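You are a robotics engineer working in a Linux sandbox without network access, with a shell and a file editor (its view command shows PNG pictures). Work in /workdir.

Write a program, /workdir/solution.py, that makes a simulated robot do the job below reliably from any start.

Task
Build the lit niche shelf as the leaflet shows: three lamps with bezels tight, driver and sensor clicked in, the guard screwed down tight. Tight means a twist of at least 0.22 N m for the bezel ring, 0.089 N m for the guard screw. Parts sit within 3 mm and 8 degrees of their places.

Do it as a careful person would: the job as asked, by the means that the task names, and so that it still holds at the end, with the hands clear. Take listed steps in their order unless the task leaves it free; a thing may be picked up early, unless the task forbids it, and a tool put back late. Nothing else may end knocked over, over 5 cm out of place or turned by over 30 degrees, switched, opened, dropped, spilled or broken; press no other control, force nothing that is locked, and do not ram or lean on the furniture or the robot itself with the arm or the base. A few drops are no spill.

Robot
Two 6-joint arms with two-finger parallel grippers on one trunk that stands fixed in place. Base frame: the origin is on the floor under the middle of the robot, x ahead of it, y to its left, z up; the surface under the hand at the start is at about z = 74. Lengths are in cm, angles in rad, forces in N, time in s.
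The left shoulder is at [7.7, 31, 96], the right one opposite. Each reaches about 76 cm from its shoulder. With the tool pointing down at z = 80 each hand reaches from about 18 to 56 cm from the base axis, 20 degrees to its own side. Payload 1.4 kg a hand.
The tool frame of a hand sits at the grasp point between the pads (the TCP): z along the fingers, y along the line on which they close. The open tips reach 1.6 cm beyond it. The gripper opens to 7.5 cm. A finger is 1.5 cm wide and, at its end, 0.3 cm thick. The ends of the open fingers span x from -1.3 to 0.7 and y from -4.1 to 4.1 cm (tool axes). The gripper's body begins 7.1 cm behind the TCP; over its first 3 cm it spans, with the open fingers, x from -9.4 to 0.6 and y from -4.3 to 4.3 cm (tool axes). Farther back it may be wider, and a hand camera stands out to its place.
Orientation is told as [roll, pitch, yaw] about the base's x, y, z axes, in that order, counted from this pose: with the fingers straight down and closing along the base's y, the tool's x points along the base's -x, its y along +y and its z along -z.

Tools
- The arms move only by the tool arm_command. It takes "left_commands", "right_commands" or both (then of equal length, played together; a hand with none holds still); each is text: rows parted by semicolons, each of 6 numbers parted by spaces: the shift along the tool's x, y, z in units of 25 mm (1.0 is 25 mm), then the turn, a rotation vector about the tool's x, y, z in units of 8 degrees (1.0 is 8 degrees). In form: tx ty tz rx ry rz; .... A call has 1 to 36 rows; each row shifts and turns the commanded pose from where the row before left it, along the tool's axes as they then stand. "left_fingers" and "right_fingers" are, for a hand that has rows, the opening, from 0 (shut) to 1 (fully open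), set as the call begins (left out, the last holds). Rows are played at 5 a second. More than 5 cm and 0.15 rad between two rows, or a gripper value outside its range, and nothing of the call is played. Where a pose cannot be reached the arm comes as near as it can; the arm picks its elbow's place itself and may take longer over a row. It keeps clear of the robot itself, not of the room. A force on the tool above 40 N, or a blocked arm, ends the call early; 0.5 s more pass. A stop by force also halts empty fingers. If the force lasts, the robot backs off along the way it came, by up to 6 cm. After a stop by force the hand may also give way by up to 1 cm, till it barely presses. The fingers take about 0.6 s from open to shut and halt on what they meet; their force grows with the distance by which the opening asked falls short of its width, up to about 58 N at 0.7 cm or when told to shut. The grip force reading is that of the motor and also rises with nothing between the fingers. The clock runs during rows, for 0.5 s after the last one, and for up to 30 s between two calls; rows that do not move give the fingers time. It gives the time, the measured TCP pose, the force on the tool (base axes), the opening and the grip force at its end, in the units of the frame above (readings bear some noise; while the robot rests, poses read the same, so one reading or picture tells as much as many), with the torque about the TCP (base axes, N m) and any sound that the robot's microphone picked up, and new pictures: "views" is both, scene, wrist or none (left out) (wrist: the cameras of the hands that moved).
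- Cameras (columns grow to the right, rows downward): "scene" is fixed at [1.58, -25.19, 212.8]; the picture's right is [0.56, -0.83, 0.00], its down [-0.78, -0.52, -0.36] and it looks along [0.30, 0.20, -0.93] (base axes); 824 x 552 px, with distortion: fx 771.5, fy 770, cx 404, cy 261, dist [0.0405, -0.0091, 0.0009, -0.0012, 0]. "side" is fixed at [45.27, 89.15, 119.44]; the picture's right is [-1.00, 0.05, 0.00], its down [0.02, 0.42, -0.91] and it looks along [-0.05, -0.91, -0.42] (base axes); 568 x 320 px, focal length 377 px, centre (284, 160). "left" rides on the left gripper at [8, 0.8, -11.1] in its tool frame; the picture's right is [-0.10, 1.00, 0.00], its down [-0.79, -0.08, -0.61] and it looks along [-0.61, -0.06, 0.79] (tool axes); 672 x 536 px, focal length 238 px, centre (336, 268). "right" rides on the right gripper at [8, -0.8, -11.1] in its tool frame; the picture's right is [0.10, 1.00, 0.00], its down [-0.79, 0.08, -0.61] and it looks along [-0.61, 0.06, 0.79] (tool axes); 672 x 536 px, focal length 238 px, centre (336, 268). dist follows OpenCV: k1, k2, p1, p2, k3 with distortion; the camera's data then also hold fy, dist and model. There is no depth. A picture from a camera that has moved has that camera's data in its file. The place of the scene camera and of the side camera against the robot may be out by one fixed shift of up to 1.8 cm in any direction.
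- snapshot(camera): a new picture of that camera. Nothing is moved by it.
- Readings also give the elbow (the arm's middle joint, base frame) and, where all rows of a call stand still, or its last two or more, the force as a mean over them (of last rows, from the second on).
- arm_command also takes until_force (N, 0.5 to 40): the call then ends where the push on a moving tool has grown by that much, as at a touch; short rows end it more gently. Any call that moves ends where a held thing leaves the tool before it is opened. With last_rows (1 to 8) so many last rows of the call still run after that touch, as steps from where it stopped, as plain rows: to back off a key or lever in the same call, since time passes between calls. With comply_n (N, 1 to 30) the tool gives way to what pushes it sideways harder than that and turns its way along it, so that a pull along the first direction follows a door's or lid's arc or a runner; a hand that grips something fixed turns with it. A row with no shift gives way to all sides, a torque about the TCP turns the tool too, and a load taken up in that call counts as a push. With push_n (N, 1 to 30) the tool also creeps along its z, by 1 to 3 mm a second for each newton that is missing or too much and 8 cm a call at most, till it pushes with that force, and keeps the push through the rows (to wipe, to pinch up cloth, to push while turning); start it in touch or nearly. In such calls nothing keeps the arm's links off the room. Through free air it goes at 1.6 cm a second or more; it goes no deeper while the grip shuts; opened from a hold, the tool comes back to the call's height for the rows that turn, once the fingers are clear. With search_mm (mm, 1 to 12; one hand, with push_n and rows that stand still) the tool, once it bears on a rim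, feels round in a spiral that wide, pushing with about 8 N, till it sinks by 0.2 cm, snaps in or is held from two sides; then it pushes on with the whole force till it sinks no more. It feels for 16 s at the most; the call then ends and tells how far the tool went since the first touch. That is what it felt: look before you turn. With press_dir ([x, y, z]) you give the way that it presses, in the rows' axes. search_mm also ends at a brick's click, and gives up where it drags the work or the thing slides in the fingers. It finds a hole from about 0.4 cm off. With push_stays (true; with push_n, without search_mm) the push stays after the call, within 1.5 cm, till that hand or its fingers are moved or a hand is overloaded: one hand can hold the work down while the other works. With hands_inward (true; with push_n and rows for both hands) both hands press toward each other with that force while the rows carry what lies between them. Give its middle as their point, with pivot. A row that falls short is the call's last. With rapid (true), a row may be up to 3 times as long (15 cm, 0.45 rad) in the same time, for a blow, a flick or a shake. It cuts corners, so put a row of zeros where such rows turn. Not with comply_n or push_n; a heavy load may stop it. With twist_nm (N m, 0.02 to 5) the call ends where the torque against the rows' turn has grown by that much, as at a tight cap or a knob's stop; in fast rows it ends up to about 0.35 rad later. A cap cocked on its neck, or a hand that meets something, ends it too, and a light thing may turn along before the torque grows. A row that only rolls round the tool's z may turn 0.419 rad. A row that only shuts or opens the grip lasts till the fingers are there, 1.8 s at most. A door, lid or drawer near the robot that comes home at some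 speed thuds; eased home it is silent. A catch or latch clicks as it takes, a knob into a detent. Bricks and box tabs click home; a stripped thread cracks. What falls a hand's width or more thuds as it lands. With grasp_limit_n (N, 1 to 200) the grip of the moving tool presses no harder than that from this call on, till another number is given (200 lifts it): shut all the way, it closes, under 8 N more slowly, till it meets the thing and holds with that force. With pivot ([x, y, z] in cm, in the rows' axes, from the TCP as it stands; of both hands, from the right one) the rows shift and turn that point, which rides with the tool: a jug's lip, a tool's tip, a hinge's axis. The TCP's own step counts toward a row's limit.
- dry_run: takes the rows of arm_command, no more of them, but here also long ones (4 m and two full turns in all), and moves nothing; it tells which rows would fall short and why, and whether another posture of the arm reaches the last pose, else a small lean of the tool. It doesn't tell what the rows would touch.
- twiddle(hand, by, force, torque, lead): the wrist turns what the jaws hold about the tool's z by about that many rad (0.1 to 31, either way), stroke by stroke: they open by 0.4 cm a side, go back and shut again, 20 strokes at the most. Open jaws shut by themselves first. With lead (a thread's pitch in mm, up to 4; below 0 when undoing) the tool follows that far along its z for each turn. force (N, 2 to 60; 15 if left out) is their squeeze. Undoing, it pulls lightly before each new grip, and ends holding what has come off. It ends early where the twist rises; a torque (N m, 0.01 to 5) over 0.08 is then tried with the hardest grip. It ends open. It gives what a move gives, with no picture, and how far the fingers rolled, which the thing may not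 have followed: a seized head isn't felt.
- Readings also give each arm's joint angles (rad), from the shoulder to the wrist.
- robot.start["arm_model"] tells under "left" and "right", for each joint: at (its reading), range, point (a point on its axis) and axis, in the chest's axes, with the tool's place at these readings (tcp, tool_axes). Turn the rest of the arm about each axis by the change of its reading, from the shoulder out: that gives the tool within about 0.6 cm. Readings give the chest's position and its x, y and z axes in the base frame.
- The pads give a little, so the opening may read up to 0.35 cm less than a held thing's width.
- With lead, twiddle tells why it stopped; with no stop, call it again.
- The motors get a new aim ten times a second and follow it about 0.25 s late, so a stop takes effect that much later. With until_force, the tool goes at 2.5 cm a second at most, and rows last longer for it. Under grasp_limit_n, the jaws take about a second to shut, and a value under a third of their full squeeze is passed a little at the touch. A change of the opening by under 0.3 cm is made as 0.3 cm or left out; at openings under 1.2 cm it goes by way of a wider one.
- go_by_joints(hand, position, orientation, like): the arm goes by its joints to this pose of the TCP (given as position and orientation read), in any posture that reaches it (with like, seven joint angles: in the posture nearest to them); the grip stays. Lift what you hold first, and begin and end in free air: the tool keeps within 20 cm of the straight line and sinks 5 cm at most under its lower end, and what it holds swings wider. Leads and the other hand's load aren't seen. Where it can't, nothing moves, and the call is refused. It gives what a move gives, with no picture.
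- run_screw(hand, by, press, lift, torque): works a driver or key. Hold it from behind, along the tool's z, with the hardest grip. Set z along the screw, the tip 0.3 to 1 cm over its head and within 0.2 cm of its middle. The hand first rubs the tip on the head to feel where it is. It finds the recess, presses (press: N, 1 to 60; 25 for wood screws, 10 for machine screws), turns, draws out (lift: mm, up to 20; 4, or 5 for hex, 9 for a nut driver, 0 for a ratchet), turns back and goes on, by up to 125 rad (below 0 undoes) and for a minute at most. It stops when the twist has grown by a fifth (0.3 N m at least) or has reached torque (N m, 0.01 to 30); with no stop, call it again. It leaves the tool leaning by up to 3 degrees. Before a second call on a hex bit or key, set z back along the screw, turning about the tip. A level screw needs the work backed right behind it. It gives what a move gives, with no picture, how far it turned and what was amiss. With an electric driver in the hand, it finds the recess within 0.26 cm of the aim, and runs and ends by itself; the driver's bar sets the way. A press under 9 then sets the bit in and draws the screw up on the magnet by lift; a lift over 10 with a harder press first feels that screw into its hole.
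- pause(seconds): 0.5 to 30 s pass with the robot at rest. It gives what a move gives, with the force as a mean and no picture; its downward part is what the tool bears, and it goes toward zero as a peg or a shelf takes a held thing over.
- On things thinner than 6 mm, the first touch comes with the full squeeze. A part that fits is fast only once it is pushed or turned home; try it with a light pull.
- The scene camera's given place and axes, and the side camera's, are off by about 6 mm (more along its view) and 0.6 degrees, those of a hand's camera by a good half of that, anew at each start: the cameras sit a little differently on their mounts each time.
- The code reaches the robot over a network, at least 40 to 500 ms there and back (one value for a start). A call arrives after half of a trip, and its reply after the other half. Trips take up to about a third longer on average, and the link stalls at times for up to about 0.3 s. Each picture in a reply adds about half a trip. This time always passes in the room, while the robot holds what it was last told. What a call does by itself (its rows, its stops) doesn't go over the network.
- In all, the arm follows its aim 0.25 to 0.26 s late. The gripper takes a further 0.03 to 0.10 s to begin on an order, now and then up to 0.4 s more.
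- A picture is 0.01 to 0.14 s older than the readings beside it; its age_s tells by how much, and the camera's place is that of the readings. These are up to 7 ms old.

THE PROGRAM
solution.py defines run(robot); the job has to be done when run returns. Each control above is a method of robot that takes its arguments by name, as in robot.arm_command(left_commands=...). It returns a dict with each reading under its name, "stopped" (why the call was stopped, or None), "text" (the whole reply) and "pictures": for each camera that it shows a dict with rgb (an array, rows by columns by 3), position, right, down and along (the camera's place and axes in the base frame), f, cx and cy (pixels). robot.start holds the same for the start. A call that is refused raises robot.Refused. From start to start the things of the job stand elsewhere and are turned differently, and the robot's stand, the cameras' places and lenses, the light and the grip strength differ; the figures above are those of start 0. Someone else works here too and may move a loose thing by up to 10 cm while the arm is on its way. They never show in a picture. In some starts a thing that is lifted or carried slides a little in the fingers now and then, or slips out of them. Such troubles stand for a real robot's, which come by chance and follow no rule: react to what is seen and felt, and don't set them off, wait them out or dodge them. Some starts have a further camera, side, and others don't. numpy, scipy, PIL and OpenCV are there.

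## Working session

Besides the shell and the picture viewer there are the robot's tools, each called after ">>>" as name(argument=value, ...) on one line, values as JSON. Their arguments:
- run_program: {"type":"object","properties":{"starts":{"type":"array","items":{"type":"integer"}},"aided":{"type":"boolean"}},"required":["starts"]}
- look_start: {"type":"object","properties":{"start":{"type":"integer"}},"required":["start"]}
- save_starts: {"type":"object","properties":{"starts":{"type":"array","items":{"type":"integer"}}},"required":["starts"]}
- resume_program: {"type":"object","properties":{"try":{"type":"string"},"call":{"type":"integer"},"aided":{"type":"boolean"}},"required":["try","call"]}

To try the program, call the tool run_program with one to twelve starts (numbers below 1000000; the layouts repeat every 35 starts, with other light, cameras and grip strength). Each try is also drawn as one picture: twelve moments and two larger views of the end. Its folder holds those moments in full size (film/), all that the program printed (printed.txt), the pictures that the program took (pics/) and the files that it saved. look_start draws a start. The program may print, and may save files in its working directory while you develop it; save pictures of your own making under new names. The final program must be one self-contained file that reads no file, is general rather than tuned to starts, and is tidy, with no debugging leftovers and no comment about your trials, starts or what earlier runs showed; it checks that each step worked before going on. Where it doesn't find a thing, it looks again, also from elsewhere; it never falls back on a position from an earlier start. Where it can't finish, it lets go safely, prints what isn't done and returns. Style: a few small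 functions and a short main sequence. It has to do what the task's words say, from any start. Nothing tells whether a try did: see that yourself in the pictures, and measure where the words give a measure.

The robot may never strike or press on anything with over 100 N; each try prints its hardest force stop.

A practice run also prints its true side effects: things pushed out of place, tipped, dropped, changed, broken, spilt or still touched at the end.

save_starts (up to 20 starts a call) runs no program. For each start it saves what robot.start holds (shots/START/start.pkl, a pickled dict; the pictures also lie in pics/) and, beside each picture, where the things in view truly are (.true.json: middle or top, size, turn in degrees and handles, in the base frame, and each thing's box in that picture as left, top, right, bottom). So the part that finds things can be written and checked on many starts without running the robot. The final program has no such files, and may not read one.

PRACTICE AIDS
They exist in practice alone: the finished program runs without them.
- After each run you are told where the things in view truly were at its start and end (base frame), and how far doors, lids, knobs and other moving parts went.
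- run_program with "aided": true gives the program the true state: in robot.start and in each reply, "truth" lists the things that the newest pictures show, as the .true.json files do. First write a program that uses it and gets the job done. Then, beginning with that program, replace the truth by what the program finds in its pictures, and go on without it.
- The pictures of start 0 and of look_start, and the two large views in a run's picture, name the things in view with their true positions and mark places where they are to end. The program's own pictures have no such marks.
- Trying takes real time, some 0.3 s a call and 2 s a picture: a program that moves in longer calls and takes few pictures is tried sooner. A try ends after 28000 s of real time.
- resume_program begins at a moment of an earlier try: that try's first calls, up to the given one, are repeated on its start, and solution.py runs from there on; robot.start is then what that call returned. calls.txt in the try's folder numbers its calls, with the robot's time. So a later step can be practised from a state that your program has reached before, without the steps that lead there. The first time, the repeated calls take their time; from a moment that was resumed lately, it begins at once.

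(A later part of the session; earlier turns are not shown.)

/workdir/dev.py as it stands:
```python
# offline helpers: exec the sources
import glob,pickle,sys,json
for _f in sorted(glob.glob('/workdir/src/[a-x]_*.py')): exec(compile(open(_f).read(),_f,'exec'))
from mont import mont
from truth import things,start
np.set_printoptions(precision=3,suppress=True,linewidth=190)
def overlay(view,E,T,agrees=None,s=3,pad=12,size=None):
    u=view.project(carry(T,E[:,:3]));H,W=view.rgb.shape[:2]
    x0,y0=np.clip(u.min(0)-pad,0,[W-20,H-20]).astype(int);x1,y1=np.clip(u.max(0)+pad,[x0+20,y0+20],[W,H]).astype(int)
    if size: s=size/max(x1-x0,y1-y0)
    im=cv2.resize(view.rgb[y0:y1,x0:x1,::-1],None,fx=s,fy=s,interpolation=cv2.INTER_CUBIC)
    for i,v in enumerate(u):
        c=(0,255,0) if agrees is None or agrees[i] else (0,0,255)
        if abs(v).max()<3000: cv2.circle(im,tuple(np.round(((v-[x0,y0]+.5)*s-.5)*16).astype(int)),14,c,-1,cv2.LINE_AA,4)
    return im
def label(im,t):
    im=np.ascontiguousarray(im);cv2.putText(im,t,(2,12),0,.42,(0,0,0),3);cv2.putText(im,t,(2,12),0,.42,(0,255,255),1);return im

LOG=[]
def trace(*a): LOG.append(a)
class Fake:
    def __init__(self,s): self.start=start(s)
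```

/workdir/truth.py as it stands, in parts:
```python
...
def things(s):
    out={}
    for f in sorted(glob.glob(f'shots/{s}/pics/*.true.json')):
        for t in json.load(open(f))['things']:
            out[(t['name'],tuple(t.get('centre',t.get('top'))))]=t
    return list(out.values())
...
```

```bash
cd /workdir; cat xcommon.py x9base.py; cat x10.py; cat truth.py
```

```text
def truth(rep,name): return [t for t in rep['truth'] if t['name']==name]
def travel(arm,T,z=83):
    a=arm.pose.copy();b=T.copy()
    if a[2,3]<z-1: a[2,3]=z;arm.straight(a,step=4)
    b[2,3]=max(z,b[2,3]);arm.follow([inverse(b,arm.sign)]);arm.learn_friction(arm.straight(T))
def park(arm): travel(arm,hand_at([22,50*arm.sign,92],0.8*arm.sign))
def setup(robot):
    rig=Rig(robot);sh=truth(robot.start,'niche shelf')[0]
    rig.put_shelf(move(*sh['centre'][:2],SHELF_TOP)@turn(np.radians(sh['yaw'])*Z),.05,.005)
    for arm in rig.arms:
        say(arm.calibrate_camera(robot.start['pictures'][arm.side]));arm.jump(hand_at([22,50*arm.sign,92],0.8*arm.sign))
    for arm in rig.arms:
        c=rig.shelf[:3,3]
        for k,(dx,dy,yaw,tilt) in enumerate([(2,4,-.4,0),(2,0,-1.4,0),(3,4,.4,0),(4,0,-.6,.3)]):
            travel(arm,hand_at(c+[dx,dy*arm.sign,9],yaw*arm.sign,tilt))
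            v=arm.look();f=rig.find_shelf(v,*((3,.12) if k==0 else (1.2,.03)));say(arm.side,f.count,f.share);rig.learn(arm,f.pose)
        park(arm)
    say(np.degrees(rig.state[:12]),rig.state[12:])
    return rig
def find(arm,name,near):
    r=arm.robot.snapshot(camera=arm.side);ts=truth(r,name)
    if not ts or min(norm(np.array(t['centre'][:2])-near[:2]) for t in ts)>3: ts=ts+truth(arm.robot.snapshot(camera='scene'),name)
    return min(ts,key=lambda t:norm(np.array(t['centre'][:2])-near[:2])+(20 if t['tilt']>8 and t['centre'][2]<76.5 else 0))
def tell(arm,name):
    t=find(arm,name,arm.pose[:3,3]);say('      truth',name,t['centre'],t['yaw'],t['tilt'],t['foot_top_z'])
def pick1(arm,name,near,yaw,w,depth,off=0,force=58):
    arm.grip(w);near=np.array(near)
    for _ in range(4):
        travel(arm,hand_at([*near[:2],81],yaw));t=find(arm,name,near)
        if norm(near[:2]-t['centre'][:2])<1: break
        near=np.array(t['centre']);say('moved',near)
    P=move(*t['centre'][:2],t['foot_top_z'][1])@turn(np.radians(t['yaw'])*Z)@move(y=-off)
    G=hand_at(P[:3,3]+(1.55-depth)*Z,yaw)
    arm.settle(move(z=2)@G,.08);keep(name+'_above',(arm.look().__dict__,arm.pose,P));arm.settle(G,.06);arm.grip(0,rest=6,grasp_limit_n=12);arm.grip(0,rest=3,grasp_limit_n=force)
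    held=inv(arm.pose)@P;held[1,3]=0
    say(name,'width',arm.width,'held',held[:3,3]);arm.straight(move(z=4)@arm.pose);keep(name+'_held',(arm.look().__dict__,arm.pose,arm.pose@held))
    return held
def rel(arm,held,S):
    s=step_of(inv(S)@arm.pose@held);return np.r_[s[:3],np.degrees(s[3:])]
def hover(rig,L,held,Sl,h,name):
    S=rig.shelf@Sl
    travel(L,move(z=h+1.5)@S@inv(held))
    v=L.look();f=rig.find_shelf(v,1.2,.03);rig.learn(L,f.pose);keep(name+'_hover',(v.__dict__,L.pose,L.pose@held))
    return rig.shelf@Sl
def release(L,name,S,w):
    L.press([0,0,-1],rest=1);L.grip(w);L.straight(move(z=3)@L.pose);tell(L,name);keep(name+'_done',(L.look().__dict__,L.pose,S))
def put(rig,L,held,Sl,h,name,w,ds=[(0,0,0)],forces=(10,)):
    S=hover(rig,L,held,Sl,h,name)
    for k,d in enumerate(ds):
        G=S@move(d[0],d[1])@turn(d[2]*Z)@inv(held)
        if k: L.straight(move(z=h+1)@G)
        L.settle(move(z=h)@G,.05);a=rel(L,held,S)
        L.straight(move(z=-.6)@G,step=.5,rest=1);say(d,a,rel(L,held,S),L.force);tell(L,name)
    for f in forces:
        L.press([0,0,-f],rest=2);say('press',f,rel(L,held,S),L.force);tell(L,name)
    keep(name+'_in',(L.look().__dict__,L.pose,L.pose@held))
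    if w: release(L,name,S,w)
    return S

def stroke(arm,c,y0,y1,grip,w,push=0.4,step=.1):
    arm.grip(w);arm.follow([inverse(hand_at(c,y),arm.sign) for y in np.linspace(yaw_of(arm.pose@DOWN),y0,6)[1:]]);arm.settle(hand_at(c,y0),.08,tries=2)
    arm.grip(0,rest=6,grasp_limit_n=grip);g=arm.reply[arm.side+'_grasp_force']
    arm.follow([inverse(hand_at(c-push*Z,y),arm.sign) for y in np.linspace(y0,y1,int(abs(y1-y0)/step)+2)[1:]],rest=1)
    say('stroke',arm.reply['time_s'],'grip',g,'w',arm.width,'lag',(arm.aim-arm.q)*1000,'tq',arm.reply[arm.side+'_ft_torque'],arm.force,'at',arm.pose[:3,3]-c)

def pick(*a,**k):
    for _ in range(3):
        try: return pick1(*a,**k)
        except Trouble as e: say('retry',e)
MODEL={'lamp housing':housing_edges,'light module':module_edges,'diffuser':diffuser_edges,'bezel ring':bezel_edges,'touch sensor':sensor_edges,'plug-in driver':driver_edges,'driver guard':guard_edges}
def refit(v,m,T,spread,axes=None,r=.8):
    E=m(carry(inv(T),v.eye));ps=shifted(T,span(r,.1),span(r,.1));return Fit([v],m,T,spread,(4,3,2,2),ps[np.argmax(edge_scores(v,E,ps))],axes)
def pick2(arm,name,near,yaw,w,depth,at=(0,0,0)):
  for _ in range(3):
    try:
        arm.grip(w);near=np.array(near)
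        for _ in range(4):
            travel(arm,hand_at([*near[:2],81],yaw));t=find(arm,name,near)
            if norm(near[:2]-t['centre'][:2])<1: break
            near=np.array(t['centre']);say('moved',near)
        P=move(*t['centre'][:2],t['foot_top_z'][1])@turn(np.radians(t['yaw'])*Z)
        G=lambda:hand_at(carry(P,at)+(1.55-depth)*Z,yaw+wrap(2*(yaw_of(P)-yaw))/2)
        arm.settle(move(z=2)@G(),.1);f=refit(arm.look(),MODEL[name],P,[.5]*3+[.05]*3);say('seen',f.share,step_of(inv(P)@f.pose));P=f.pose
        arm.settle(G(),.06);arm.grip(0,rest=6,grasp_limit_n=12);arm.grip(0,rest=3,grasp_limit_n=58)
        held=inv(arm.pose)@P;held[1,3]=0;arm.straight(move(z=4)@arm.pose)
        return see_held(arm,arm.look(),name,held)
    except Trouble as e: say('retry',e)
def see_held(arm,v,name,held):
    f=refit(v,MODEL[name],arm.pose@held,[.3,.03,.3,.01,.1,.05],arm.pose,.4);h=inv(arm.pose)@f.pose;say('held',f.share,step_of(inv(held)@h),h[:3,3]);return h
def put2(rig,arm,held,Sl,h,name,half):
    S=rig.shelf@Sl;travel(arm,move(z=h+1)@S@inv(held));arm.settle(move(z=h)@S@inv(held),.1)
    for k in range(2):
        v=arm.look();held=see_held(arm,v,name,held);keep(name+'_hover',(v.__dict__,arm.pose,arm.pose@held))
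        v.hide(carry(arm.pose@held,[[a*half[0],b*half[1],c*half[2]] for a in(-1,1) for b in(-1,1) for c in(0,-1)]))
        f=rig.find_shelf(v,1.2,.03);S=f.pose@Sl;say('shelf',f.count,f.share,step_of(inv(rig.shelf)@f.pose),'rel',rel(arm,held,S));rig.learn(arm,f.pose)
        S=arm.pose@inv(v.pose@inv(arm.mount))@S
        arm.settle(move(z=h)@S@inv(held),.04)
    a=rel(arm,held,S);arm.straight(move(z=-.6)@S@inv(held),step=.5,rest=1);say(a,rel(arm,held,S),arm.force);tell(arm,name)
    return held,S
def drag(rig,R,d):
    G=hand_at(carry(rig.shelf,[0,.7,.55]),yaw_of(rig.shelf)+PI)
    R.grip(6.5);travel(R,move(z=2.5)@G,83);R.settle(G,.1);R.grip(0,rest=6,grasp_limit_n=12);R.grip(0,rest=3,grasp_limit_n=58)
    held=inv(R.pose)@rig.shelf;R.straight(move(*d)@R.pose,step=.5,rest=1)
    R.press([0,0,0],rest=1);S=R.pose@held;R.grip(6.5);R.straight(move(z=5)@R.pose);rig.put_shelf(S,1,.1)
    f=rig.find_shelf(R.look(),1.2,.06);rig.learn(R,f.pose)
def raw(arm,rows='0 0 0 0 0 0;0 0 0 0 0 0',**o):
    t=arm.reply['time_s'];arm.read(arm.robot.arm_command(**{arm.side+'_commands':rows},**o));trace('send',arm);say('raw',o,'took',arm.reply['time_s']-t)
def aim_at(arm,T):
    true=inverse(T,arm.sign);return true-arm.slack(true)+arm.lag.mean(0)
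def spiral(arm,G,r,n=30,turns=4,twist=0):
    t=np.arange(1,n+1)/n;rad=r*np.minimum(t*1.15+.25,1)
    arm.send([aim_at(arm,move(a*np.cos(2*PI*turns*k),a*np.sin(2*PI*turns*k))@G@turn(twist*np.sin(2*PI*2.5*k)*Z)) for a,k in zip(rad,t)]+[aim_at(arm,G)])
def first(robot):
    rig=setup(robot);QUIET.update(['learn','settle']);L,R=rig.arms;st=robot.start
    drag(rig,R,[-7,-1,0]);n='plug-in driver'
    held=pick2(R,n,[34,-20.8],PI/2,5.5,.8,(2.5,0,0))
    held,S=put2(rig,R,held,move(*POCKET)@move(z=1),3.3,n,(5.6,1.9,3.2))
    for f in (10,20,25): R.press([0,0,-f],rest=2);say('press',f,rel(R,held,S),R.force);tell(R,n)
    release(R,n,S,5.5);n='driver guard'
    held=pick2(R,n,[41.2,-25.5],PI/2,5.8,1.0)
    held,S=put2(rig,R,held,move(*POCKET)@move(z=1.3),1.4,n,(8.2,2.2,1.3))
    raw(R,push_n=5,search_mm=5);say(rel(R,held,S),R.force);tell(R,n)
    G=S@inv(held);R.jump(move(z=2.5)@G);say(rel(R,held,S),(R.aim-R.q)*1000);R.lag=np.outer([-1,1],FRICTION_LAG)
    Gd=G;sink=0;R.straight(move(z=2.2)@Gd);R.send([aim_at(R,move(z=z)@Gd) for z in (1.5,1,.5,sink)]);spiral(R,move(z=sink)@Gd,.3,twist=.02);tell(R,n)
    release(R,n,S,5.8)
    return rig
def ease(arm,G,tries=3,within=.07):
    b=np.zeros(3)
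    for k in range(tries):
        a=aim_at(arm,move(*b)@G);arm.send([a+s*FRICTION_LAG for s in (3,-2.6,2.2,-1.8,1.4,-1,0)]);e=(arm.pose-G)[:3,3];say('ease',e)
        if norm(e*[1,1,.6])<within: break
        b=b-e/(k+1.3)
    return b
def shot(arm,name): keep(name,(arm.look().__dict__,arm.pose))
def yawed(arm,c,y0,y1,dz=0):
    n=int(abs(y1-y0)/.13)+2;return [aim_at(arm,hand_at(c+dz*Z,y)) for y in np.linspace(y0,y1,n)[1:]]
def dip(arm,G,b,top=.9,end=0):
    arm.send([aim_at(arm,move(*b)@move(z=z)@G) for z in (top,top,(top+end)/2,end)]);return (arm.pose-G)[:3,3]
def second(rig):
    L,R=rig.arms
    R.grip(2.0);c=np.array([47.0,-37.2,76.25])
    travel(R,hand_at(c+3.3*Z,0));R.straight(hand_at(c+1.25*Z,0));ease(R,hand_at(c+1.25*Z,0));R.grip(0,rest=6,grasp_limit_n=12);say('w',R.width);R.grip(0,rest=3,grasp_limit_n=58);say('w',R.width)
    held=inv(R.pose)@move(*c);held[1,3]=0;say(held[:3,3])
    R.straight(move(z=4)@R.pose)
    H=carry(rig.shelf,SCREW_HOLES[1]);y=-.5
    travel(R,hand_at(H+4.5*Z,y));v=R.look();f=rig.find_shelf(v,1.2,.03);say(f.count,f.share);rig.learn(R,f.pose)
    H=carry(rig.shelf,SCREW_HOLES[1]);G=hand_at(H+1.31*Z,y)@move(*-held[:3,3]);b=np.zeros(3)
    for k in range(3): e=dip(R,move(z=.55)@G,b);b=b-e/(k+1);say('air',e,b)
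    v=R.look();f=rig.find_shelf(v,1.2,.03);say(f.count,f.share,carry(f.pose,SCREW_HOLES[1])-H);keep('s_hover',(v.__dict__,R.pose))
    H=carry(f.pose,SCREW_HOLES[1]);G=hand_at(H+1.31*Z,y)@move(*-held[:3,3])
    e=dip(R,move(z=-.15)@G,b,1.0)-[0,0,.15];say('tap',e,R.force);shot(R,'s_tap')
    return G,b
def rolls(arm,angle,wait=0,width=None,**o):
    n=int(abs(angle)/.41)+1;t=arm.reply['time_s'];q=arm.q
    rows=['0 0 0 0 0 0']*wait+[f'0 0 0 0 0 {angle/n/np.radians(8):.5f}']*n
    if width is not None: o[arm.side+'_fingers']=width/OPEN
    arm.read(arm.robot.arm_command(**{arm.side+'_commands':';'.join(rows)},**o));trace('send',arm)
    arm.aim=inverse(forward(arm.aim,arm.sign)@turn(angle*Z),arm.sign)
    return arm.reply['time_s']-t
def raw(arm,rows='0 0 0 0 0 0;0 0 0 0 0 0',**o):
    t=arm.reply['time_s'];arm.read(arm.robot.arm_command(**{arm.side+'_commands':rows},**o));trace('send',arm);say('raw',o,'took',arm.reply['time_s']-t)
def aim_at(arm,T):
    true=inverse(T,arm.sign);return true-arm.slack(true)+arm.lag.mean(0)
def spiral(arm,G,r,n=30,turns=4,twist=0):
    t=np.arange(1,n+1)/n;rad=r*np.minimum(t*1.15+.25,1)
    arm.send([aim_at(arm,move(a*np.cos(2*PI*turns*k),a*np.sin(2*PI*turns*k))@G@turn(twist*np.sin(2*PI*2.5*k)*Z)) for a,k in zip(rad,t)]+[aim_at(arm,G)])
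def first(robot):
    rig=setup(robot);QUIET.update(['learn','settle']);L,R=rig.arms;st=robot.start
    drag(rig,R,[-7,-1,0]);n='plug-in driver'
    held=pick2(R,n,[34,-20.8],PI/2,5.5,.8,(2.5,0,0))
    held,S=put2(rig,R,held,move(*POCKET)@move(z=1),3.3,n,(5.6,1.9,3.2))
    for f in (10,20,25): R.press([0,0,-f],rest=2);say('press',f,rel(R,held,S),R.force);tell(R,n)
    release(R,n,S,5.5);n='driver guard'
    held=pick2(R,n,[41.2,-25.5],PI/2,5.8,1.0)
    held,S=put2(rig,R,held,move(*POCKET)@move(z=1.3),1.4,n,(8.2,2.2,1.3))
    raw(R,push_n=5,search_mm=5);say(rel(R,held,S),R.force);tell(R,n)
    G=S@inv(held);R.jump(move(z=2.5)@G);say(rel(R,held,S),(R.aim-R.q)*1000);R.lag=np.outer([-1,1],FRICTION_LAG)
    Gd=G;sink=0;R.straight(move(z=2.2)@Gd);R.send([aim_at(R,move(z=z)@Gd) for z in (1.5,1,.5,sink)]);spiral(R,move(z=sink)@Gd,.3,twist=.02);tell(R,n)
    release(R,n,S,5.8)
    return rig
def ease(arm,G,tries=3,within=.07):
    b=np.zeros(3)
    for k in range(tries):
        a=aim_at(arm,move(*b)@G);arm.send([a+s*FRICTION_LAG for s in (3,-2.6,2.2,-1.8,1.4,-1,0)]);e=(arm.pose-G)[:3,3];say('ease',e)
        if norm(e*[1,1,.6])<within: break
        b=b-e/(k+1.3)
    return b
def shot(arm,name): keep(name,(arm.look().__dict__,arm.pose))
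def yawed(arm,c,y0,y1,dz=0):
    n=int(abs(y1-y0)/.13)+2;return [aim_at(arm,hand_at(c+dz*Z,y)) for y in np.linspace(y0,y1,n)[1:]]
def dip(arm,G,b,top=.9,end=0):
    arm.send([aim_at(arm,move(*b)@move(z=z)@G) for z in (top,top,(top+end)/2,end)]);return (arm.pose-G)[:3,3]
def second(rig):
    L,R=rig.arms
    R.grip(2.0);c=np.array([47.0,-37.2,76.25])
    travel(R,hand_at(c+3.3*Z,0));R.straight(hand_at(c+1.25*Z,0));ease(R,hand_at(c+1.25*Z,0));R.grip(0,rest=6,grasp_limit_n=12);say('w',R.width);R.grip(0,rest=3,grasp_limit_n=58);say('w',R.width)
    held=inv(R.pose)@move(*c);held[1,3]=0;say(held[:3,3])
    R.straight(move(z=4)@R.pose)
    H=carry(rig.shelf,SCREW_HOLES[1]);y=-.5
    travel(R,hand_at(H+4.5*Z,y));v=R.look();f=rig.find_shelf(v,1.2,.03);say(f.count,f.share);rig.learn(R,f.pose)
    H=carry(rig.shelf,SCREW_HOLES[1]);G=hand_at(H+1.31*Z,y)@move(*-held[:3,3]);b=np.zeros(3)
    for k in range(3): e=dip(R,move(z=.55)@G,b);b=b-e/(k+1);say('air',e,b)
    v=R.look();f=rig.find_shelf(v,1.2,.03);say(f.count,f.share,carry(f.pose,SCREW_HOLES[1])-H);keep('s_hover',(v.__dict__,R.pose))
    H=carry(f.pose,SCREW_HOLES[1]);G=hand_at(H+1.31*Z,y)@move(*-held[:3,3])
    e=dip(R,move(z=-.15)@G,b,1.0)-[0,0,.15];say('tap',e,R.force);shot(R,'s_tap')
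    return G,b
def rolls(arm,angle,wait=0,width=None,**o):
    n=int(abs(angle)/.41)+1;t=arm.reply['time_s'];q=arm.q
    rows=['0 0 0 0 0 0']*wait+[f'0 0 0 0 0 {angle/n/np.radians(8):.5f}']*n
    if width is not None: o[arm.side+'_fingers']=width/OPEN
    arm.read(arm.robot.arm_command(**{arm.side+'_commands':';'.join(rows)},**o));trace('send',arm)
    arm.aim=inverse(forward(arm.aim,arm.sign)@turn(angle*Z),arm.sign)
    return arm.reply['time_s']-t
def run(robot):
    rig=first(robot);L,R=rig.arms;G,b=second(rig)
    R.grip(1.6);R.straight(move(z=2.5)@R.pose);shot(R,'s_up');park(R)
    H=carry(rig.shelf,SCREW_HOLES[1]);y0=np.radians(5);L.grip(1.5)
    travel(L,hand_at(H+4.5*Z,-1.5));v=L.look();f=rig.find_shelf(v,1.2,.03);say(f.count,f.share);rig.learn(L,f.pose)
    H=carry(rig.shelf,SCREW_HOLES[1]);L.straight(hand_at(H+3.5*Z,y0));G=hand_at(H+1.8*Z,y0);b=ease(L,move(z=1.5)@G);shot(L,'s_over')
    say(dip(L,G,b,1.5));shot(L,'s_over')
    A=2.8
    for k in range(18):
        t1=rolls(L,A,3 if k else 6,0.,grasp_limit_n=25);g=L.reply['left_grasp_force'];w=L.width
        say(k,t1,'grip',g,w,'lag',(L.aim-L.q)*1000,'tq',L.reply['left_ft_torque'],L.force,L.pose[:3,3]-H)
        tight=abs(L.aim-L.q)[5]>.012
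        t2=rolls(L,-A,1,1.5);say('      back',t2,L.width,(L.aim-L.q)*1000,L.pose[:3,3]-H)
        if k%4==3 or tight: shot(L,'s_turn')
    def slow(angle,step,wait=0,rest=0,**o):
        n=int(abs(angle)/step+.5);q=L.q;rows=['0 0 0 0 0 0']*wait+[f'0 0 0 0 0 {angle/n/np.radians(8):.5f}']*n+['0 0 0 0 0 0']*rest
        L.read(robot.arm_command(left_commands=';'.join(rows),**o));trace('send',L);r=L.reply
        say('slow',angle,o,'went',round((L.q-q)[5],3),'tq',r['left_ft_torque'],'grip',r['left_grasp_force'],L.width,r['stopped'],L.pose[:3,3]-H)
    def again():
        L.grip(1.5);L.jump(move(z=2)@hand_at(H+1.8*Z,-.4));dip(L,hand_at(H+1.8*Z,-.4),b,1.5)
    again()
    slow(.4,.05);slow(.4,.05);slow(-.4,.05);slow(-.4,.05)
    for N in (15,25,40,200):
        slow(.3,.05,7,left_fingers=0.,grasp_limit_n=N);slow(.3,.05);slow(.3,.05);slow(.3,.15,rest=3);slow(-1.2,.3,2,left_fingers=.2)
    for tw in (.06,.1,.14,.18,.25):
        slow(1.2,.1,6,left_fingers=0.,grasp_limit_n=45,twist_nm=tw);again()
    shot(L,'s_end')
    for N in (10,15,25,40):
        slow(1.,.3);slow(-.3,.05,7,left_fingers=0.,grasp_limit_n=N);slow(-.3,.05);slow(-.4,.05);L.grip(1.5);shot(L,'s_end')
import json,glob,pickle
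def things(s):
    out={}
    for f in sorted(glob.glob(f'shots/{s}/pics/*.true.json')):
        for t in json.load(open(f))['things']:
            out[(t['name'],tuple(t.get('centre',t.get('top'))))]=t
    return list(out.values())
def start(s): return pickle.load(open(f'shots/{s}/start.pkl','rb'))
```

```bash
cd /workdir; cat t7.py t13.py t14.py t15.py kv.py mont.py; ls runs; ls shots | tr '\n' ' '; python3 -c "
from truth import *
import json
for t in things(0): print({k:v for k,v in t.items() if k not in ('box',)})
"
```

```text
from dev import *
def top(view,z=75.5,s=4.0,box=(12,82,-58,64)):
    xs=np.arange(box[1],box[0],-1/s);ys=np.arange(box[3],box[2],-1/s)
    P=np.stack([xs[:,None]+0*ys,ys+0*xs[:,None],z+0*(xs[:,None]+ys)],-1)
    return sample(view.rgb,view.project(P))
if __name__=='__main__':
    ims=[label(top(View(start(s)['pictures']['scene']),s=float(sys.argv[1]))[...,::-1],str(s)) for s in map(int,sys.argv[3:])]
    mont(ims,int(sys.argv[2]),'v/a.png')
from t7 import *
mont([top(View(start(s)['pictures']['scene']),s=9,box=(20,72,-56,58))[...,::-1] for s in (19,27)],1,'v/a.png')
from dev import *
np.set_printoptions(precision=1,linewidth=220)
def tape(run):
    f=open(glob.glob(f'runs/{run}*/tape.pkl')[0],'rb');out=[]
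    try:
        while 1: out.append(pickle.load(f))
    except EOFError: return out
def series(run,side):
    sign=SIDES[side];C=None;out=[]
    for n,(name,a,r) in enumerate(tape(run)):
        if name=='go_by_joints' and a['hand']==side:
            C=move(*a['position']);C[:3,:3]=Rotation.from_euler('xyz',a['orientation']).as_matrix();C=C@DOWN
        elif name=='arm_command' and side+'_commands' in a:
            for row in a[side+'_commands'].split(';'): C=C@pose_of(np.array(row.split(),float)*np.repeat([2.5,np.radians(8)],3))
        else: continue
        T=move(*r[side+'_position']);T[:3,:3]=Rotation.from_euler('xyz',r[side+'_orientation']).as_matrix();T=T@DOWN
        q=inverse(T,sign);qr=np.array(r[side+'_joint angles'])[[0,1,3,4,5,6]]
        tau=-jacobian(q,sign).T@np.r_[r[side+'_contact_force'],r[side+'_ft_torque']]
        out.append((n,inverse(C,sign),q,qr,tau,C,T,r))
    return out
if __name__=='__main__':
    S=series('022','right')
    for n,c,q,qr,tau,C,T,r in S[62:74]: print(n,'lag',(c-q)*1000,'tau/K',tau/STIFFNESS*1000,'q-qr',(q-qr)*1000,'dx',(C-T)[:3,3]*10)
    print(S[5][-1]['text'][:900]);print(S[5][-1]['right_position'],S[5][-1]['right_orientation'])
from kv import *
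def zoom(v,p,r=20,s=7):
    u=v.project(np.array(p,float)).round().astype(int)
    im=cv2.resize(v.rgb[u[1]-r:u[1]+r,u[0]-r:u[0]+r,::-1],None,fx=s,fy=s,interpolation=cv2.INTER_CUBIC)
    c=((v.project(np.array(p,float))-u+r+.5)*s).astype(int);cv2.circle(im,tuple(c),2,(0,0,255),-1);return im
def views(run,pat): return [load(f) for f in sorted(glob.glob(f'runs/{run}*/k*{pat}*'))]
if __name__=='__main__':
    vs=views('023','screws')
    mont([zoom(v[0],p) for p in ([46.89,-37.15,76.23],[49.5,-35.5,75.3]) for v in vs],4,'v/a.png')
# view kept pictures: kv.py run pattern out [w]
from dev import *
import os
def load(f):
    d=pickle.load(open(f,'rb'));v=View.__new__(View);v.__dict__=d[0];return (v,)+tuple(d[1:])
if __name__=='__main__':
    fs=[f for p in sys.argv[2].split(',') for f in sorted(glob.glob(f'runs/{sys.argv[1]}*/k*{p}*.pkl'))]
    ims=[]
    x0,y0,x1,y1=map(int,sys.argv[5].split(',')) if len(sys.argv)>5 else (136,20,536,370)
    for f in fs:
        v=load(f)[0];ims.append(label(cv2.resize(v.rgb[y0:y1,x0:x1,::-1],None,fx=int(sys.argv[4])/(x1-x0),fy=int(sys.argv[4])/(x1-x0),interpolation=cv2.INTER_CUBIC),os.path.basename(f)[1:-4]))
    mont(ims,int(sys.argv[3]),'v/a.png')
import sys,cv2,numpy as np
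def mont(ims,cols,out=None,w=None):
    if w: ims=[cv2.resize(i,(w,int(i.shape[0]*w/i.shape[1])),interpolation=cv2.INTER_AREA if w<i.shape[1] else cv2.INTER_CUBIC) for i in ims]
    H=max(i.shape[0] for i in ims);W=max(i.shape[1] for i in ims)
    rows=(len(ims)+cols-1)//cols
    M=np.zeros((rows*H,cols*W,3),np.uint8)
    for k,i in enumerate(ims):
        M[k//cols*H:k//cols*H+i.shape[0],k%cols*W:k%cols*W+i.shape[1]]=i
    if out: cv2.imwrite(out,M)
    return M
if __name__=='__main__':
    out,cols,w=sys.argv[1],int(sys.argv[2]),int(sys.argv[3])
    mont([cv2.imread(f) for f in sys.argv[4:]],cols,out,w or None)
004_start1
005_start0
006_start1
006_start14
006_start16
007_start16
008_start16
009_start16
010_start16
011_start16
012_start16
013_start16
014_start16
015_start16
016_start16
017_start16
018_start16
019_start16
020_start16
021_start16
022_start16
023_start16
024_start16
025_start16
026_start16
027_start16
028_start16
0 1 10 11 12 13 14 15 16 17 18 19 2 20 21 22 23 24 25 26 27 28 29 3 30 31 32 33 34 35 36 4 5 6 7 8 9 {'name': 'niche shelf', 'centre': [49.8, -0.9, 75.4], 'size': [30.0, 17.0, 2.8], 'yaw': -8.0, 'tilt': 0, 'foot_top_z': [74.0, 76.8]}
{'name': 'lamp housing', 'centre': [37.5, 40.0, 76.2], 'size': [5.8, 7.1, 2.6], 'yaw': -90.0, 'tilt': 0, 'foot_top_z': [74.9, 77.5]}
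{'name': 'light module', 'centre': [47.8, 38.8, 76.2], 'size': [4.2, 4.2, 2.4], 'yaw': 115.0, 'tilt': 0, 'foot_top_z': [75.0, 77.4]}
{'name': 'diffuser', 'centre': [61.2, 41.1, 75.3], 'size': [4.9, 4.9, 1.2], 'yaw': -63.0, 'tilt': 18, 'foot_top_z': [73.7, 76.9]}
{'name': 'lamp housing', 'centre': [37.5, 31.0, 76.2], 'size': [5.8, 7.1, 2.6], 'yaw': -90.0, 'tilt': 0, 'foot_top_z': [74.9, 77.5]}
{'name': 'light module', 'centre': [48.3, 15.4, 75.2], 'size': [4.2, 4.2, 2.4], 'yaw': 24.0, 'tilt': 0, 'foot_top_z': [74.0, 76.4]}
{'name': 'diffuser', 'centre': [59.3, 31.1, 75.5], 'size': [4.9, 4.9, 1.2], 'yaw': 105.0, 'tilt': 0, 'foot_top_z': [74.9, 76.1]}
{'name': 'lamp housing', 'centre': [37.5, 22.0, 76.2], 'size': [5.8, 7.1, 2.6], 'yaw': -90.0, 'tilt': 0, 'foot_top_z': [74.9, 77.5]}
{'name': 'light module', 'centre': [47.2, 22.0, 76.2], 'size': [4.2, 4.2, 2.4], 'yaw': -90.0, 'tilt': 0, 'foot_top_z': [75.0, 77.4]}
{'name': 'diffuser', 'centre': [60.9, 17.5, 75.1], 'size': [4.9, 4.9, 1.2], 'yaw': -72.0, 'tilt': 12, 'foot_top_z': [73.8, 76.3]}
{'name': 'driver guard', 'centre': [51.6, -27.6, 75.5], 'size': [16.4, 4.3, 1.3], 'yaw': -93.0, 'tilt': 0, 'foot_top_z': [74.9, 76.2]}
{'name': 'bezel ring', 'centre': [37.7, -22.4, 76.0], 'size': [5.7, 5.7, 2.3], 'yaw': 82.0, 'tilt': 0, 'foot_top_z': [74.9, 77.2]}
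{'name': 'bezel ring', 'centre': [36.3, -30.0, 76.0], 'size': [5.7, 5.7, 2.3], 'yaw': -93.0, 'tilt': 0, 'foot_top_z': [74.9, 77.2]}
{'name': 'bezel ring', 'centre': [32.5, -43.3, 75.7], 'size': [5.7, 5.7, 2.3], 'yaw': -165.0, 'tilt': 12, 'foot_top_z': [73.8, 77.7]}
{'name': 'plug-in driver', 'centre': [44.6, -25.2, 76.6], 'size': [11.0, 3.6, 3.2], 'yaw': -93.0, 'tilt': 0, 'foot_top_z': [75.0, 78.2]}
{'name': 'touch sensor', 'centre': [50.3, -47.8, 75.1], 'size': [2.2, 2.2, 2.2], 'yaw': 146.0, 'tilt': 180, 'foot_top_z': [74.0, 76.2]}
```

View /workdir/start0/pics/000_scene.png

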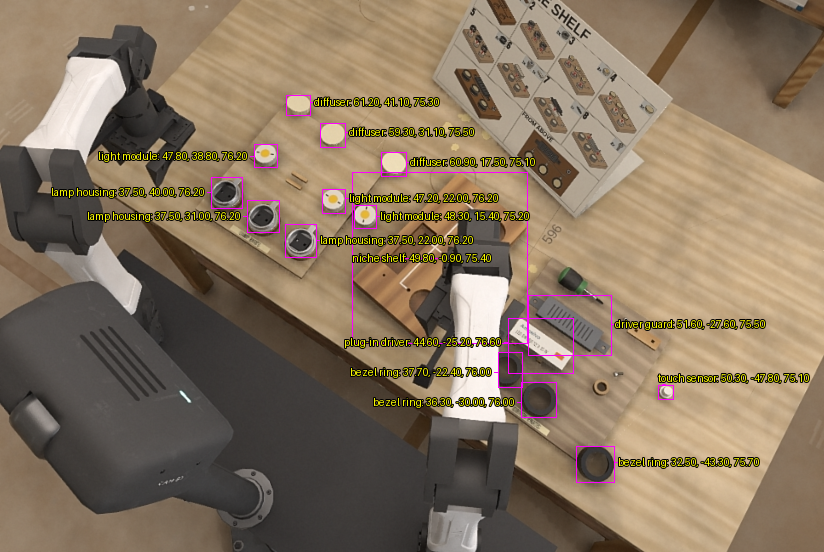

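```bash
cd /workdir; python3 t7.py 4 3 1 2 3 4 5 6 7 8 9 10 11 12; cp v/a.png v/b.png; python3 t7.py 4 3 13 14 15 16 17 18 19 20 21 22 23 24;cp v/a.png v/c.png; python3 t7.py 4 3 25 26 27 28 29 30 31 32 33 34 35 36
```

```text
(no output)
```

View /workdir/v/b.png

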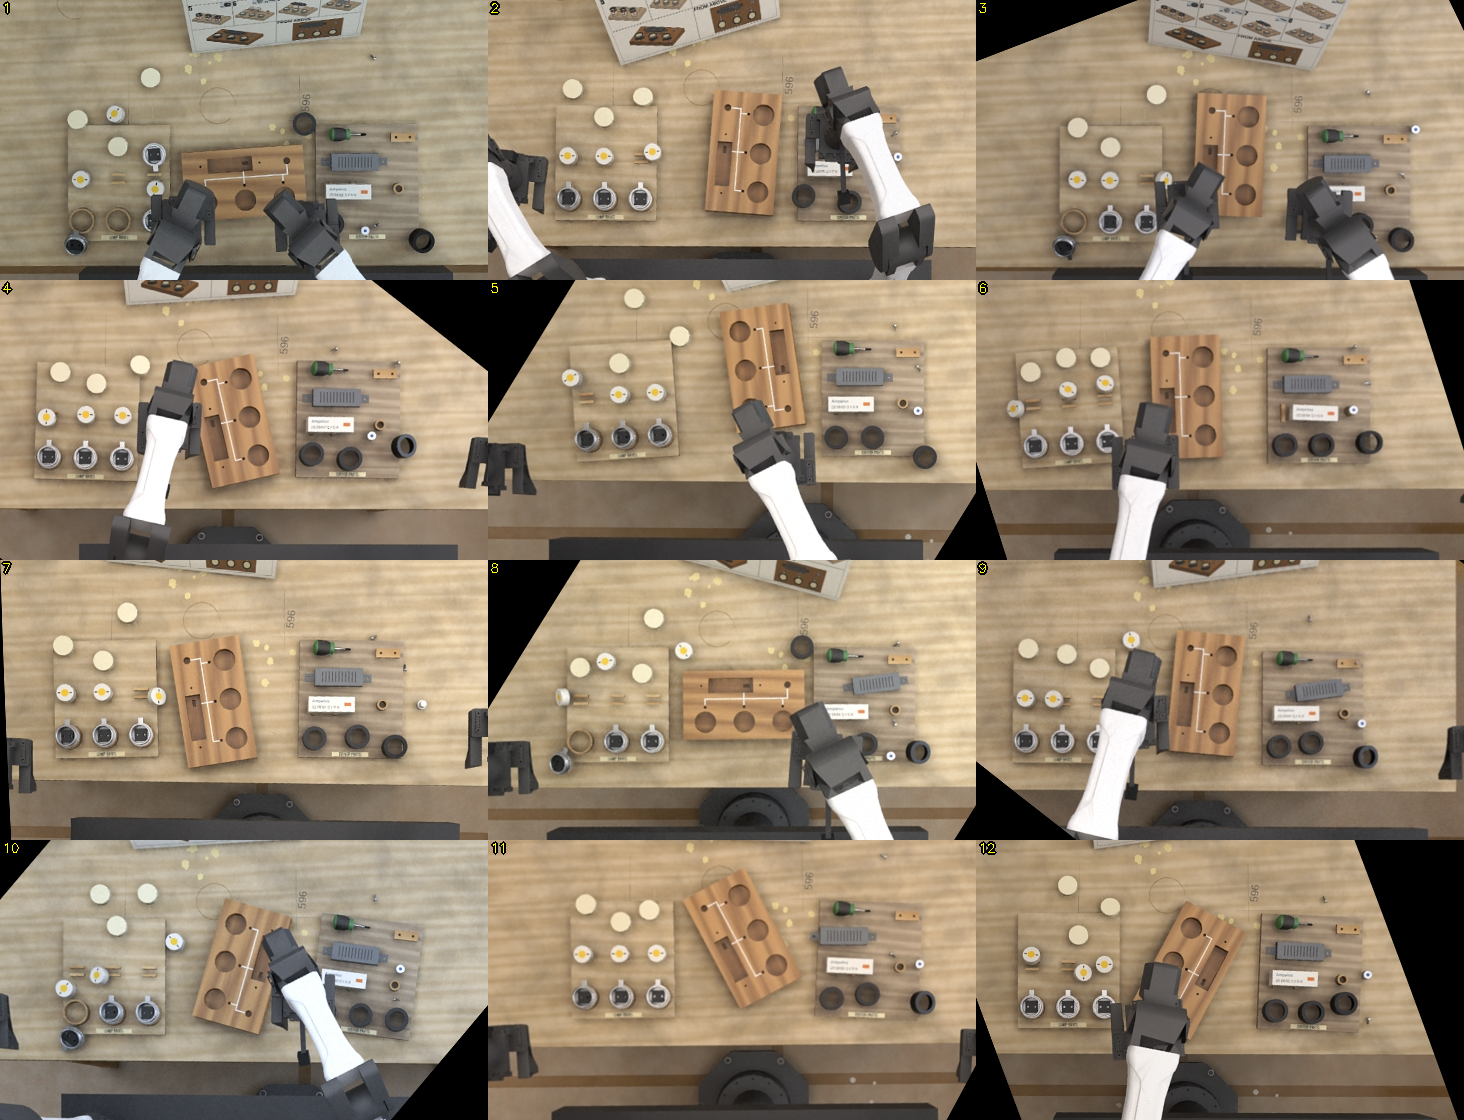

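View /workdir/v/c.png

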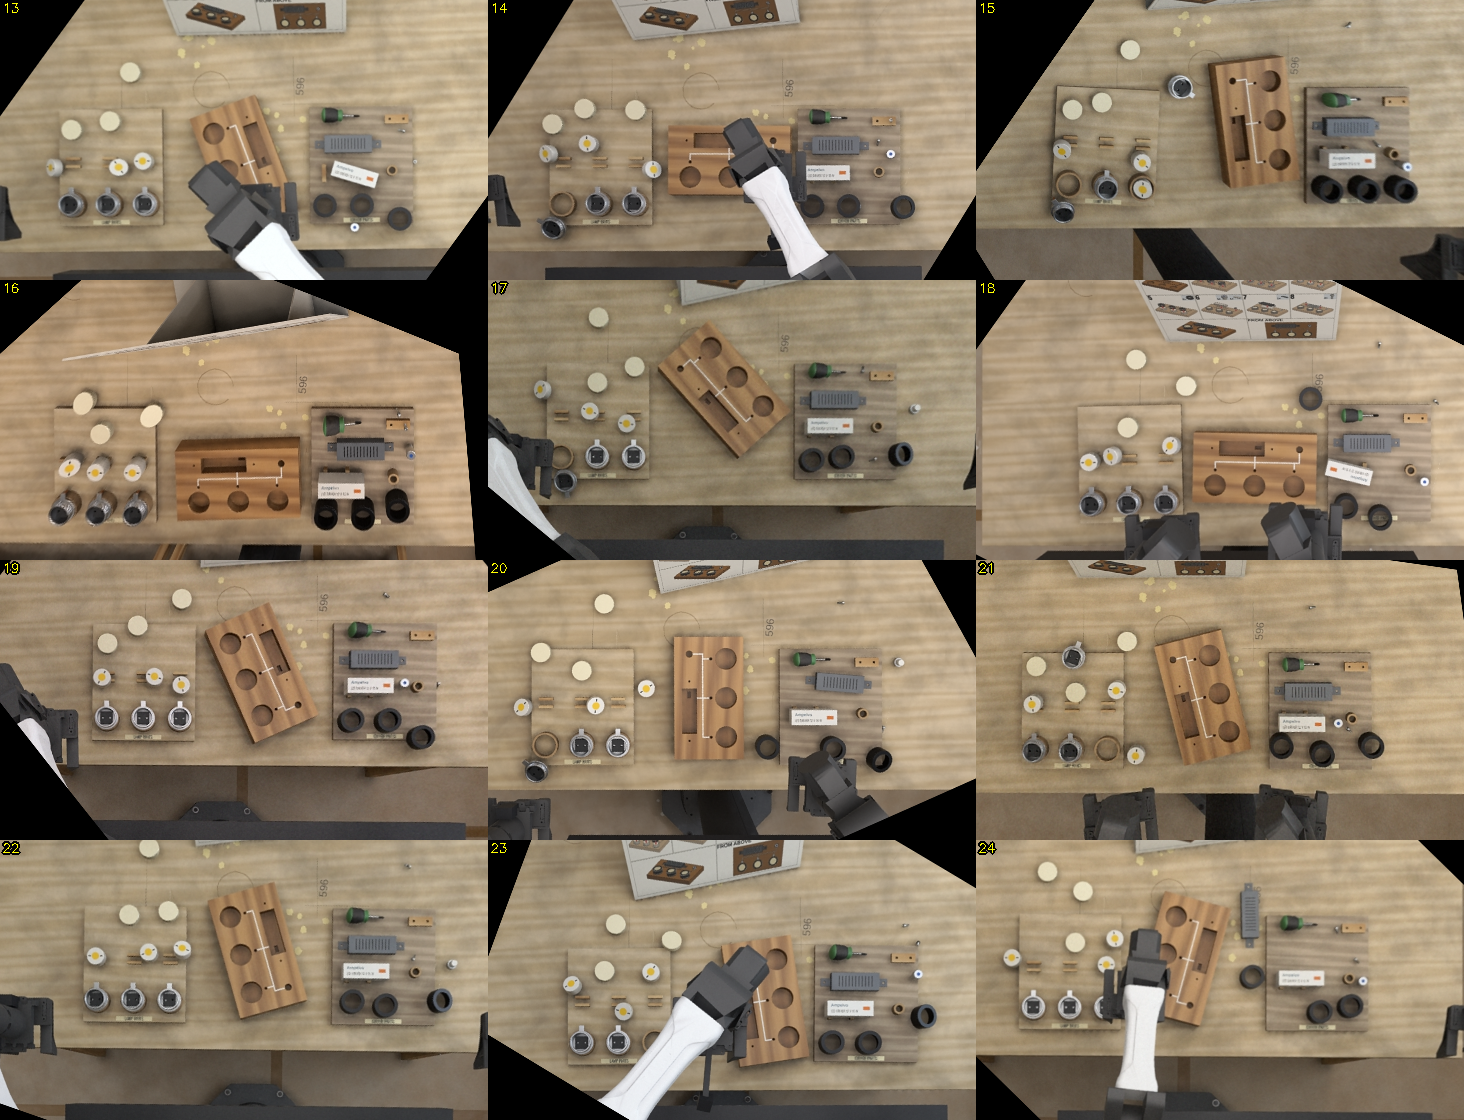

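View /workdir/v/a.png

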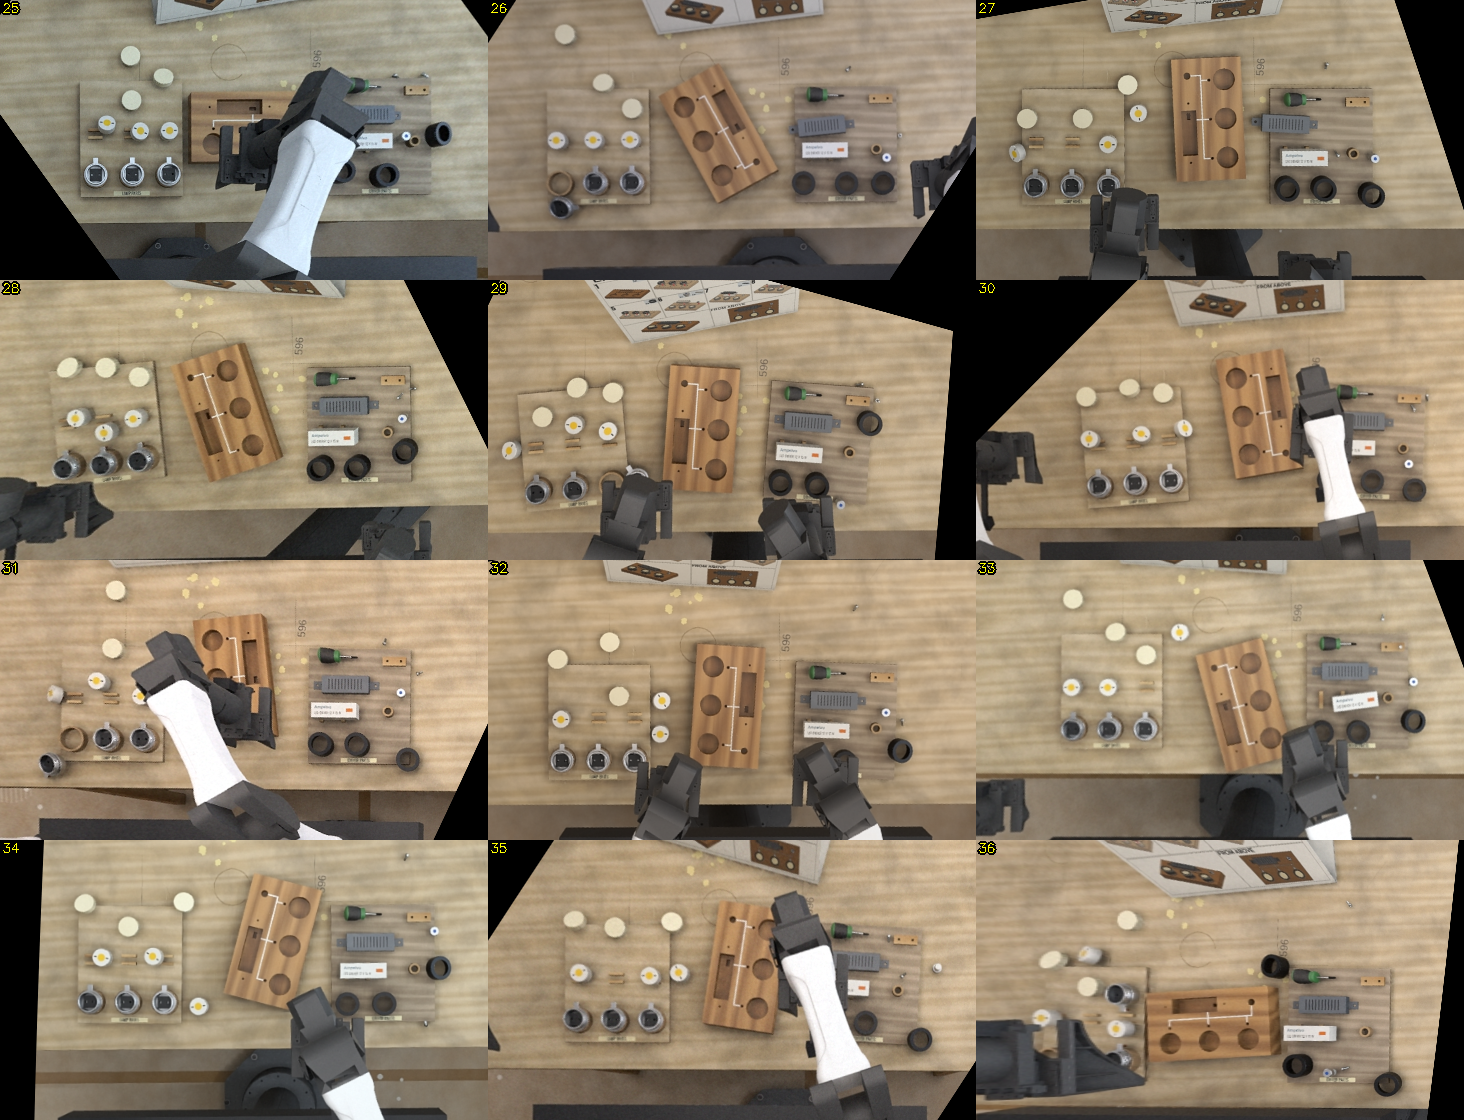

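```bash
cd /workdir; python3 -c "
from truth import *
for a,b in ((0,35),(1,36)):
    for n in ('niche shelf','touch sensor','plug-in driver','diffuser'):
        print(a,b,n,[(t['centre'],t['yaw']) for t in things(a) if t['name']==n],[(t['centre'],t['yaw']) for t in things(b) if t['name']==n])
"; for d in runs/006*; do echo $d; ls -l --time-style=full-iso $d | awk '{print $7,$9}' | sort | sed -n '2p;$p'; ls -l --time-style=full-iso $d/pics | awk '{print $7,$9}' | sort | sed -n '2p;$p'; done; nproc; free -g
```

```text
0 35 niche shelf [([49.8, -0.9, 75.4], -8.0)] [([49.8, -0.9, 75.4], -8.0)]
0 35 touch sensor [([50.3, -47.8, 75.1], 146.0)] [([50.3, -47.8, 75.1], 146.0)]
0 35 plug-in driver [([44.6, -25.2, 76.6], -93.0)] [([44.6, -25.2, 76.6], -93.0)]
0 35 diffuser [([61.2, 41.1, 75.3], -63.0), ([59.3, 31.1, 75.5], 105.0), ([60.9, 17.5, 75.1], -72.0)] [([61.2, 41.1, 75.3], -63.0), ([59.3, 31.1, 75.5], 105.0), ([60.9, 17.5, 75.1], -72.0)]
1 36 niche shelf [([36.1, 4.7, 75.4], -86.0)] [([36.1, 4.7, 75.4], -86.0)]
1 36 touch sensor [([24.3, -25.0, 76.0], -169.0)] [([24.3, -25.0, 76.0], -169.0)]
1 36 plug-in driver [([34.0, -20.8, 76.6], -90.0)] [([34.0, -20.8, 76.6], -90.0)]
1 36 diffuser [([51.9, 46.2, 75.2], -177.0), ([45.2, 36.0, 75.5], -90.0), ([62.3, 27.9, 74.6], 95.0)] [([51.9, 46.2, 75.2], -177.0), ([45.2, 36.0, 75.5], -90.0), ([62.3, 27.9, 74.6], 95.0)]
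runs/006_start1
00:00:00.000000000 calls.txt
17:27:33.127456984 film
00:00:00.000000000 000_left.json
00:00:00.000000000 087_right.png
runs/006_start14
00:00:00.000000000 calls.txt
17:27:34.623456917 film
00:00:00.000000000 000_left.json
00:00:00.000000000 087_right.png
runs/006_start16
00:00:00.000000000 calls.txt
17:27:26.323457290 film
00:00:00.000000000 000_left.json
00:00:00.000000000 087_right.png
2
               total        used        free      shared  buff/cache   available
Mem:               3           0           3           0           0           3
Swap:              0           0           0
```

>>> save_starts(starts=[57,92,127,59,94,46,81,69,104])

```text
shots/57: start.pkl, pics/000_scene.true.json, pics/000_right.true.json, pics/000_left.true.json, pics/000_side.true.json
shots/92: start.pkl, pics/000_scene.true.json, pics/000_right.true.json, pics/000_left.true.json, pics/000_side.true.json
shots/127: start.pkl, pics/000_scene.true.json, pics/000_right.true.json, pics/000_left.true.json, pics/000_side.true.json
shots/59: start.pkl, pics/000_scene.true.json, pics/000_right.true.json, pics/000_left.true.json, pics/000_side.true.json
shots/94: start.pkl, pics/000_scene.true.json, pics/000_right.true.json, pics/000_left.true.json, pics/000_side.true.json
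shots/46: start.pkl, pics/000_scene.true.json, pics/000_right.true.json, pics/000_left.true.json, pics/000_side.true.json
shots/81: start.pkl, pics/000_scene.true.json, pics/000_right.true.json, pics/000_left.true.json, pics/000_side.true.json
shots/69: start.pkl, pics/000_scene.true.json, pics/000_right.true.json, pics/000_left.true.json, pics/000_side.true.json
shots/104: start.pkl, pics/000_scene.true.json, pics/000_right.true.json, pics/000_left.true.json, pics/000_side.true.json
```

```bash
cd /workdir; python3 -c "
from truth import *
for g in ((22,57,92,127),(24,59,94),(11,46,81),(34,69,104)):
    for s in g: print(s,[(t['centre'],t['yaw']) for t in things(s) if t['name']=='niche shelf'],max(t['centre'] for t in things(s) if t['name']=='diffuser'), set(t['name'] for t in things(s))-{'niche shelf','diffuser','lamp housing','light module','bezel ring','touch sensor','plug-in driver','driver guard'})
"; cat runs/028*/calls.txt | tail -3; for d in runs/006*; do tail -1 $d/calls.txt; done
```

```text
22 [([54.2, 0.5, 75.4], -164.0)] [80.1, 27.8, 74.6] set()
57 [([54.2, 0.5, 75.4], -164.0)] [80.1, 27.8, 74.6] set()
92 [([54.2, 0.5, 75.4], -164.0)] [80.1, 27.8, 74.6] set()
127 [([54.2, 0.5, 75.4], -164.0)] [80.1, 27.8, 74.6] set()
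24 [([54.1, 13.1, 75.4], 165.0)] [76.1, 46.8, 74.6] set()
59 [([54.1, 13.1, 75.4], 165.0)] [76.1, 46.8, 74.6] set()
94 [([54.1, 13.1, 75.4], 165.0)] [76.1, 46.8, 74.6] set()
11 [([56.2, 0.5, 75.4], 28.0)] [65.1, 38.9, 75.5] set()
46 [([56.2, 0.5, 75.4], 28.0)] [65.1, 38.9, 75.5] set()
81 [([56.2, 0.5, 75.4], 28.0)] [65.1, 38.9, 75.5] set()
34 [([56.2, -4.0, 75.4], -15.0)] [66.2, 17.9, 75.1] set()
69 [([56.2, -4.0, 75.4], -15.0)] [66.2, 17.9, 75.1] set()
104 [([56.2, -4.0, 75.4], -15.0)] [66.2, 17.9, 75.1] set()
297 649.0 s arm_command
298 650.4 s arm_command
299 650.6 s snapshot
66 177.5 s go_by_joints
66 185.9 s go_by_joints
66 169.2 s go_by_joints
```

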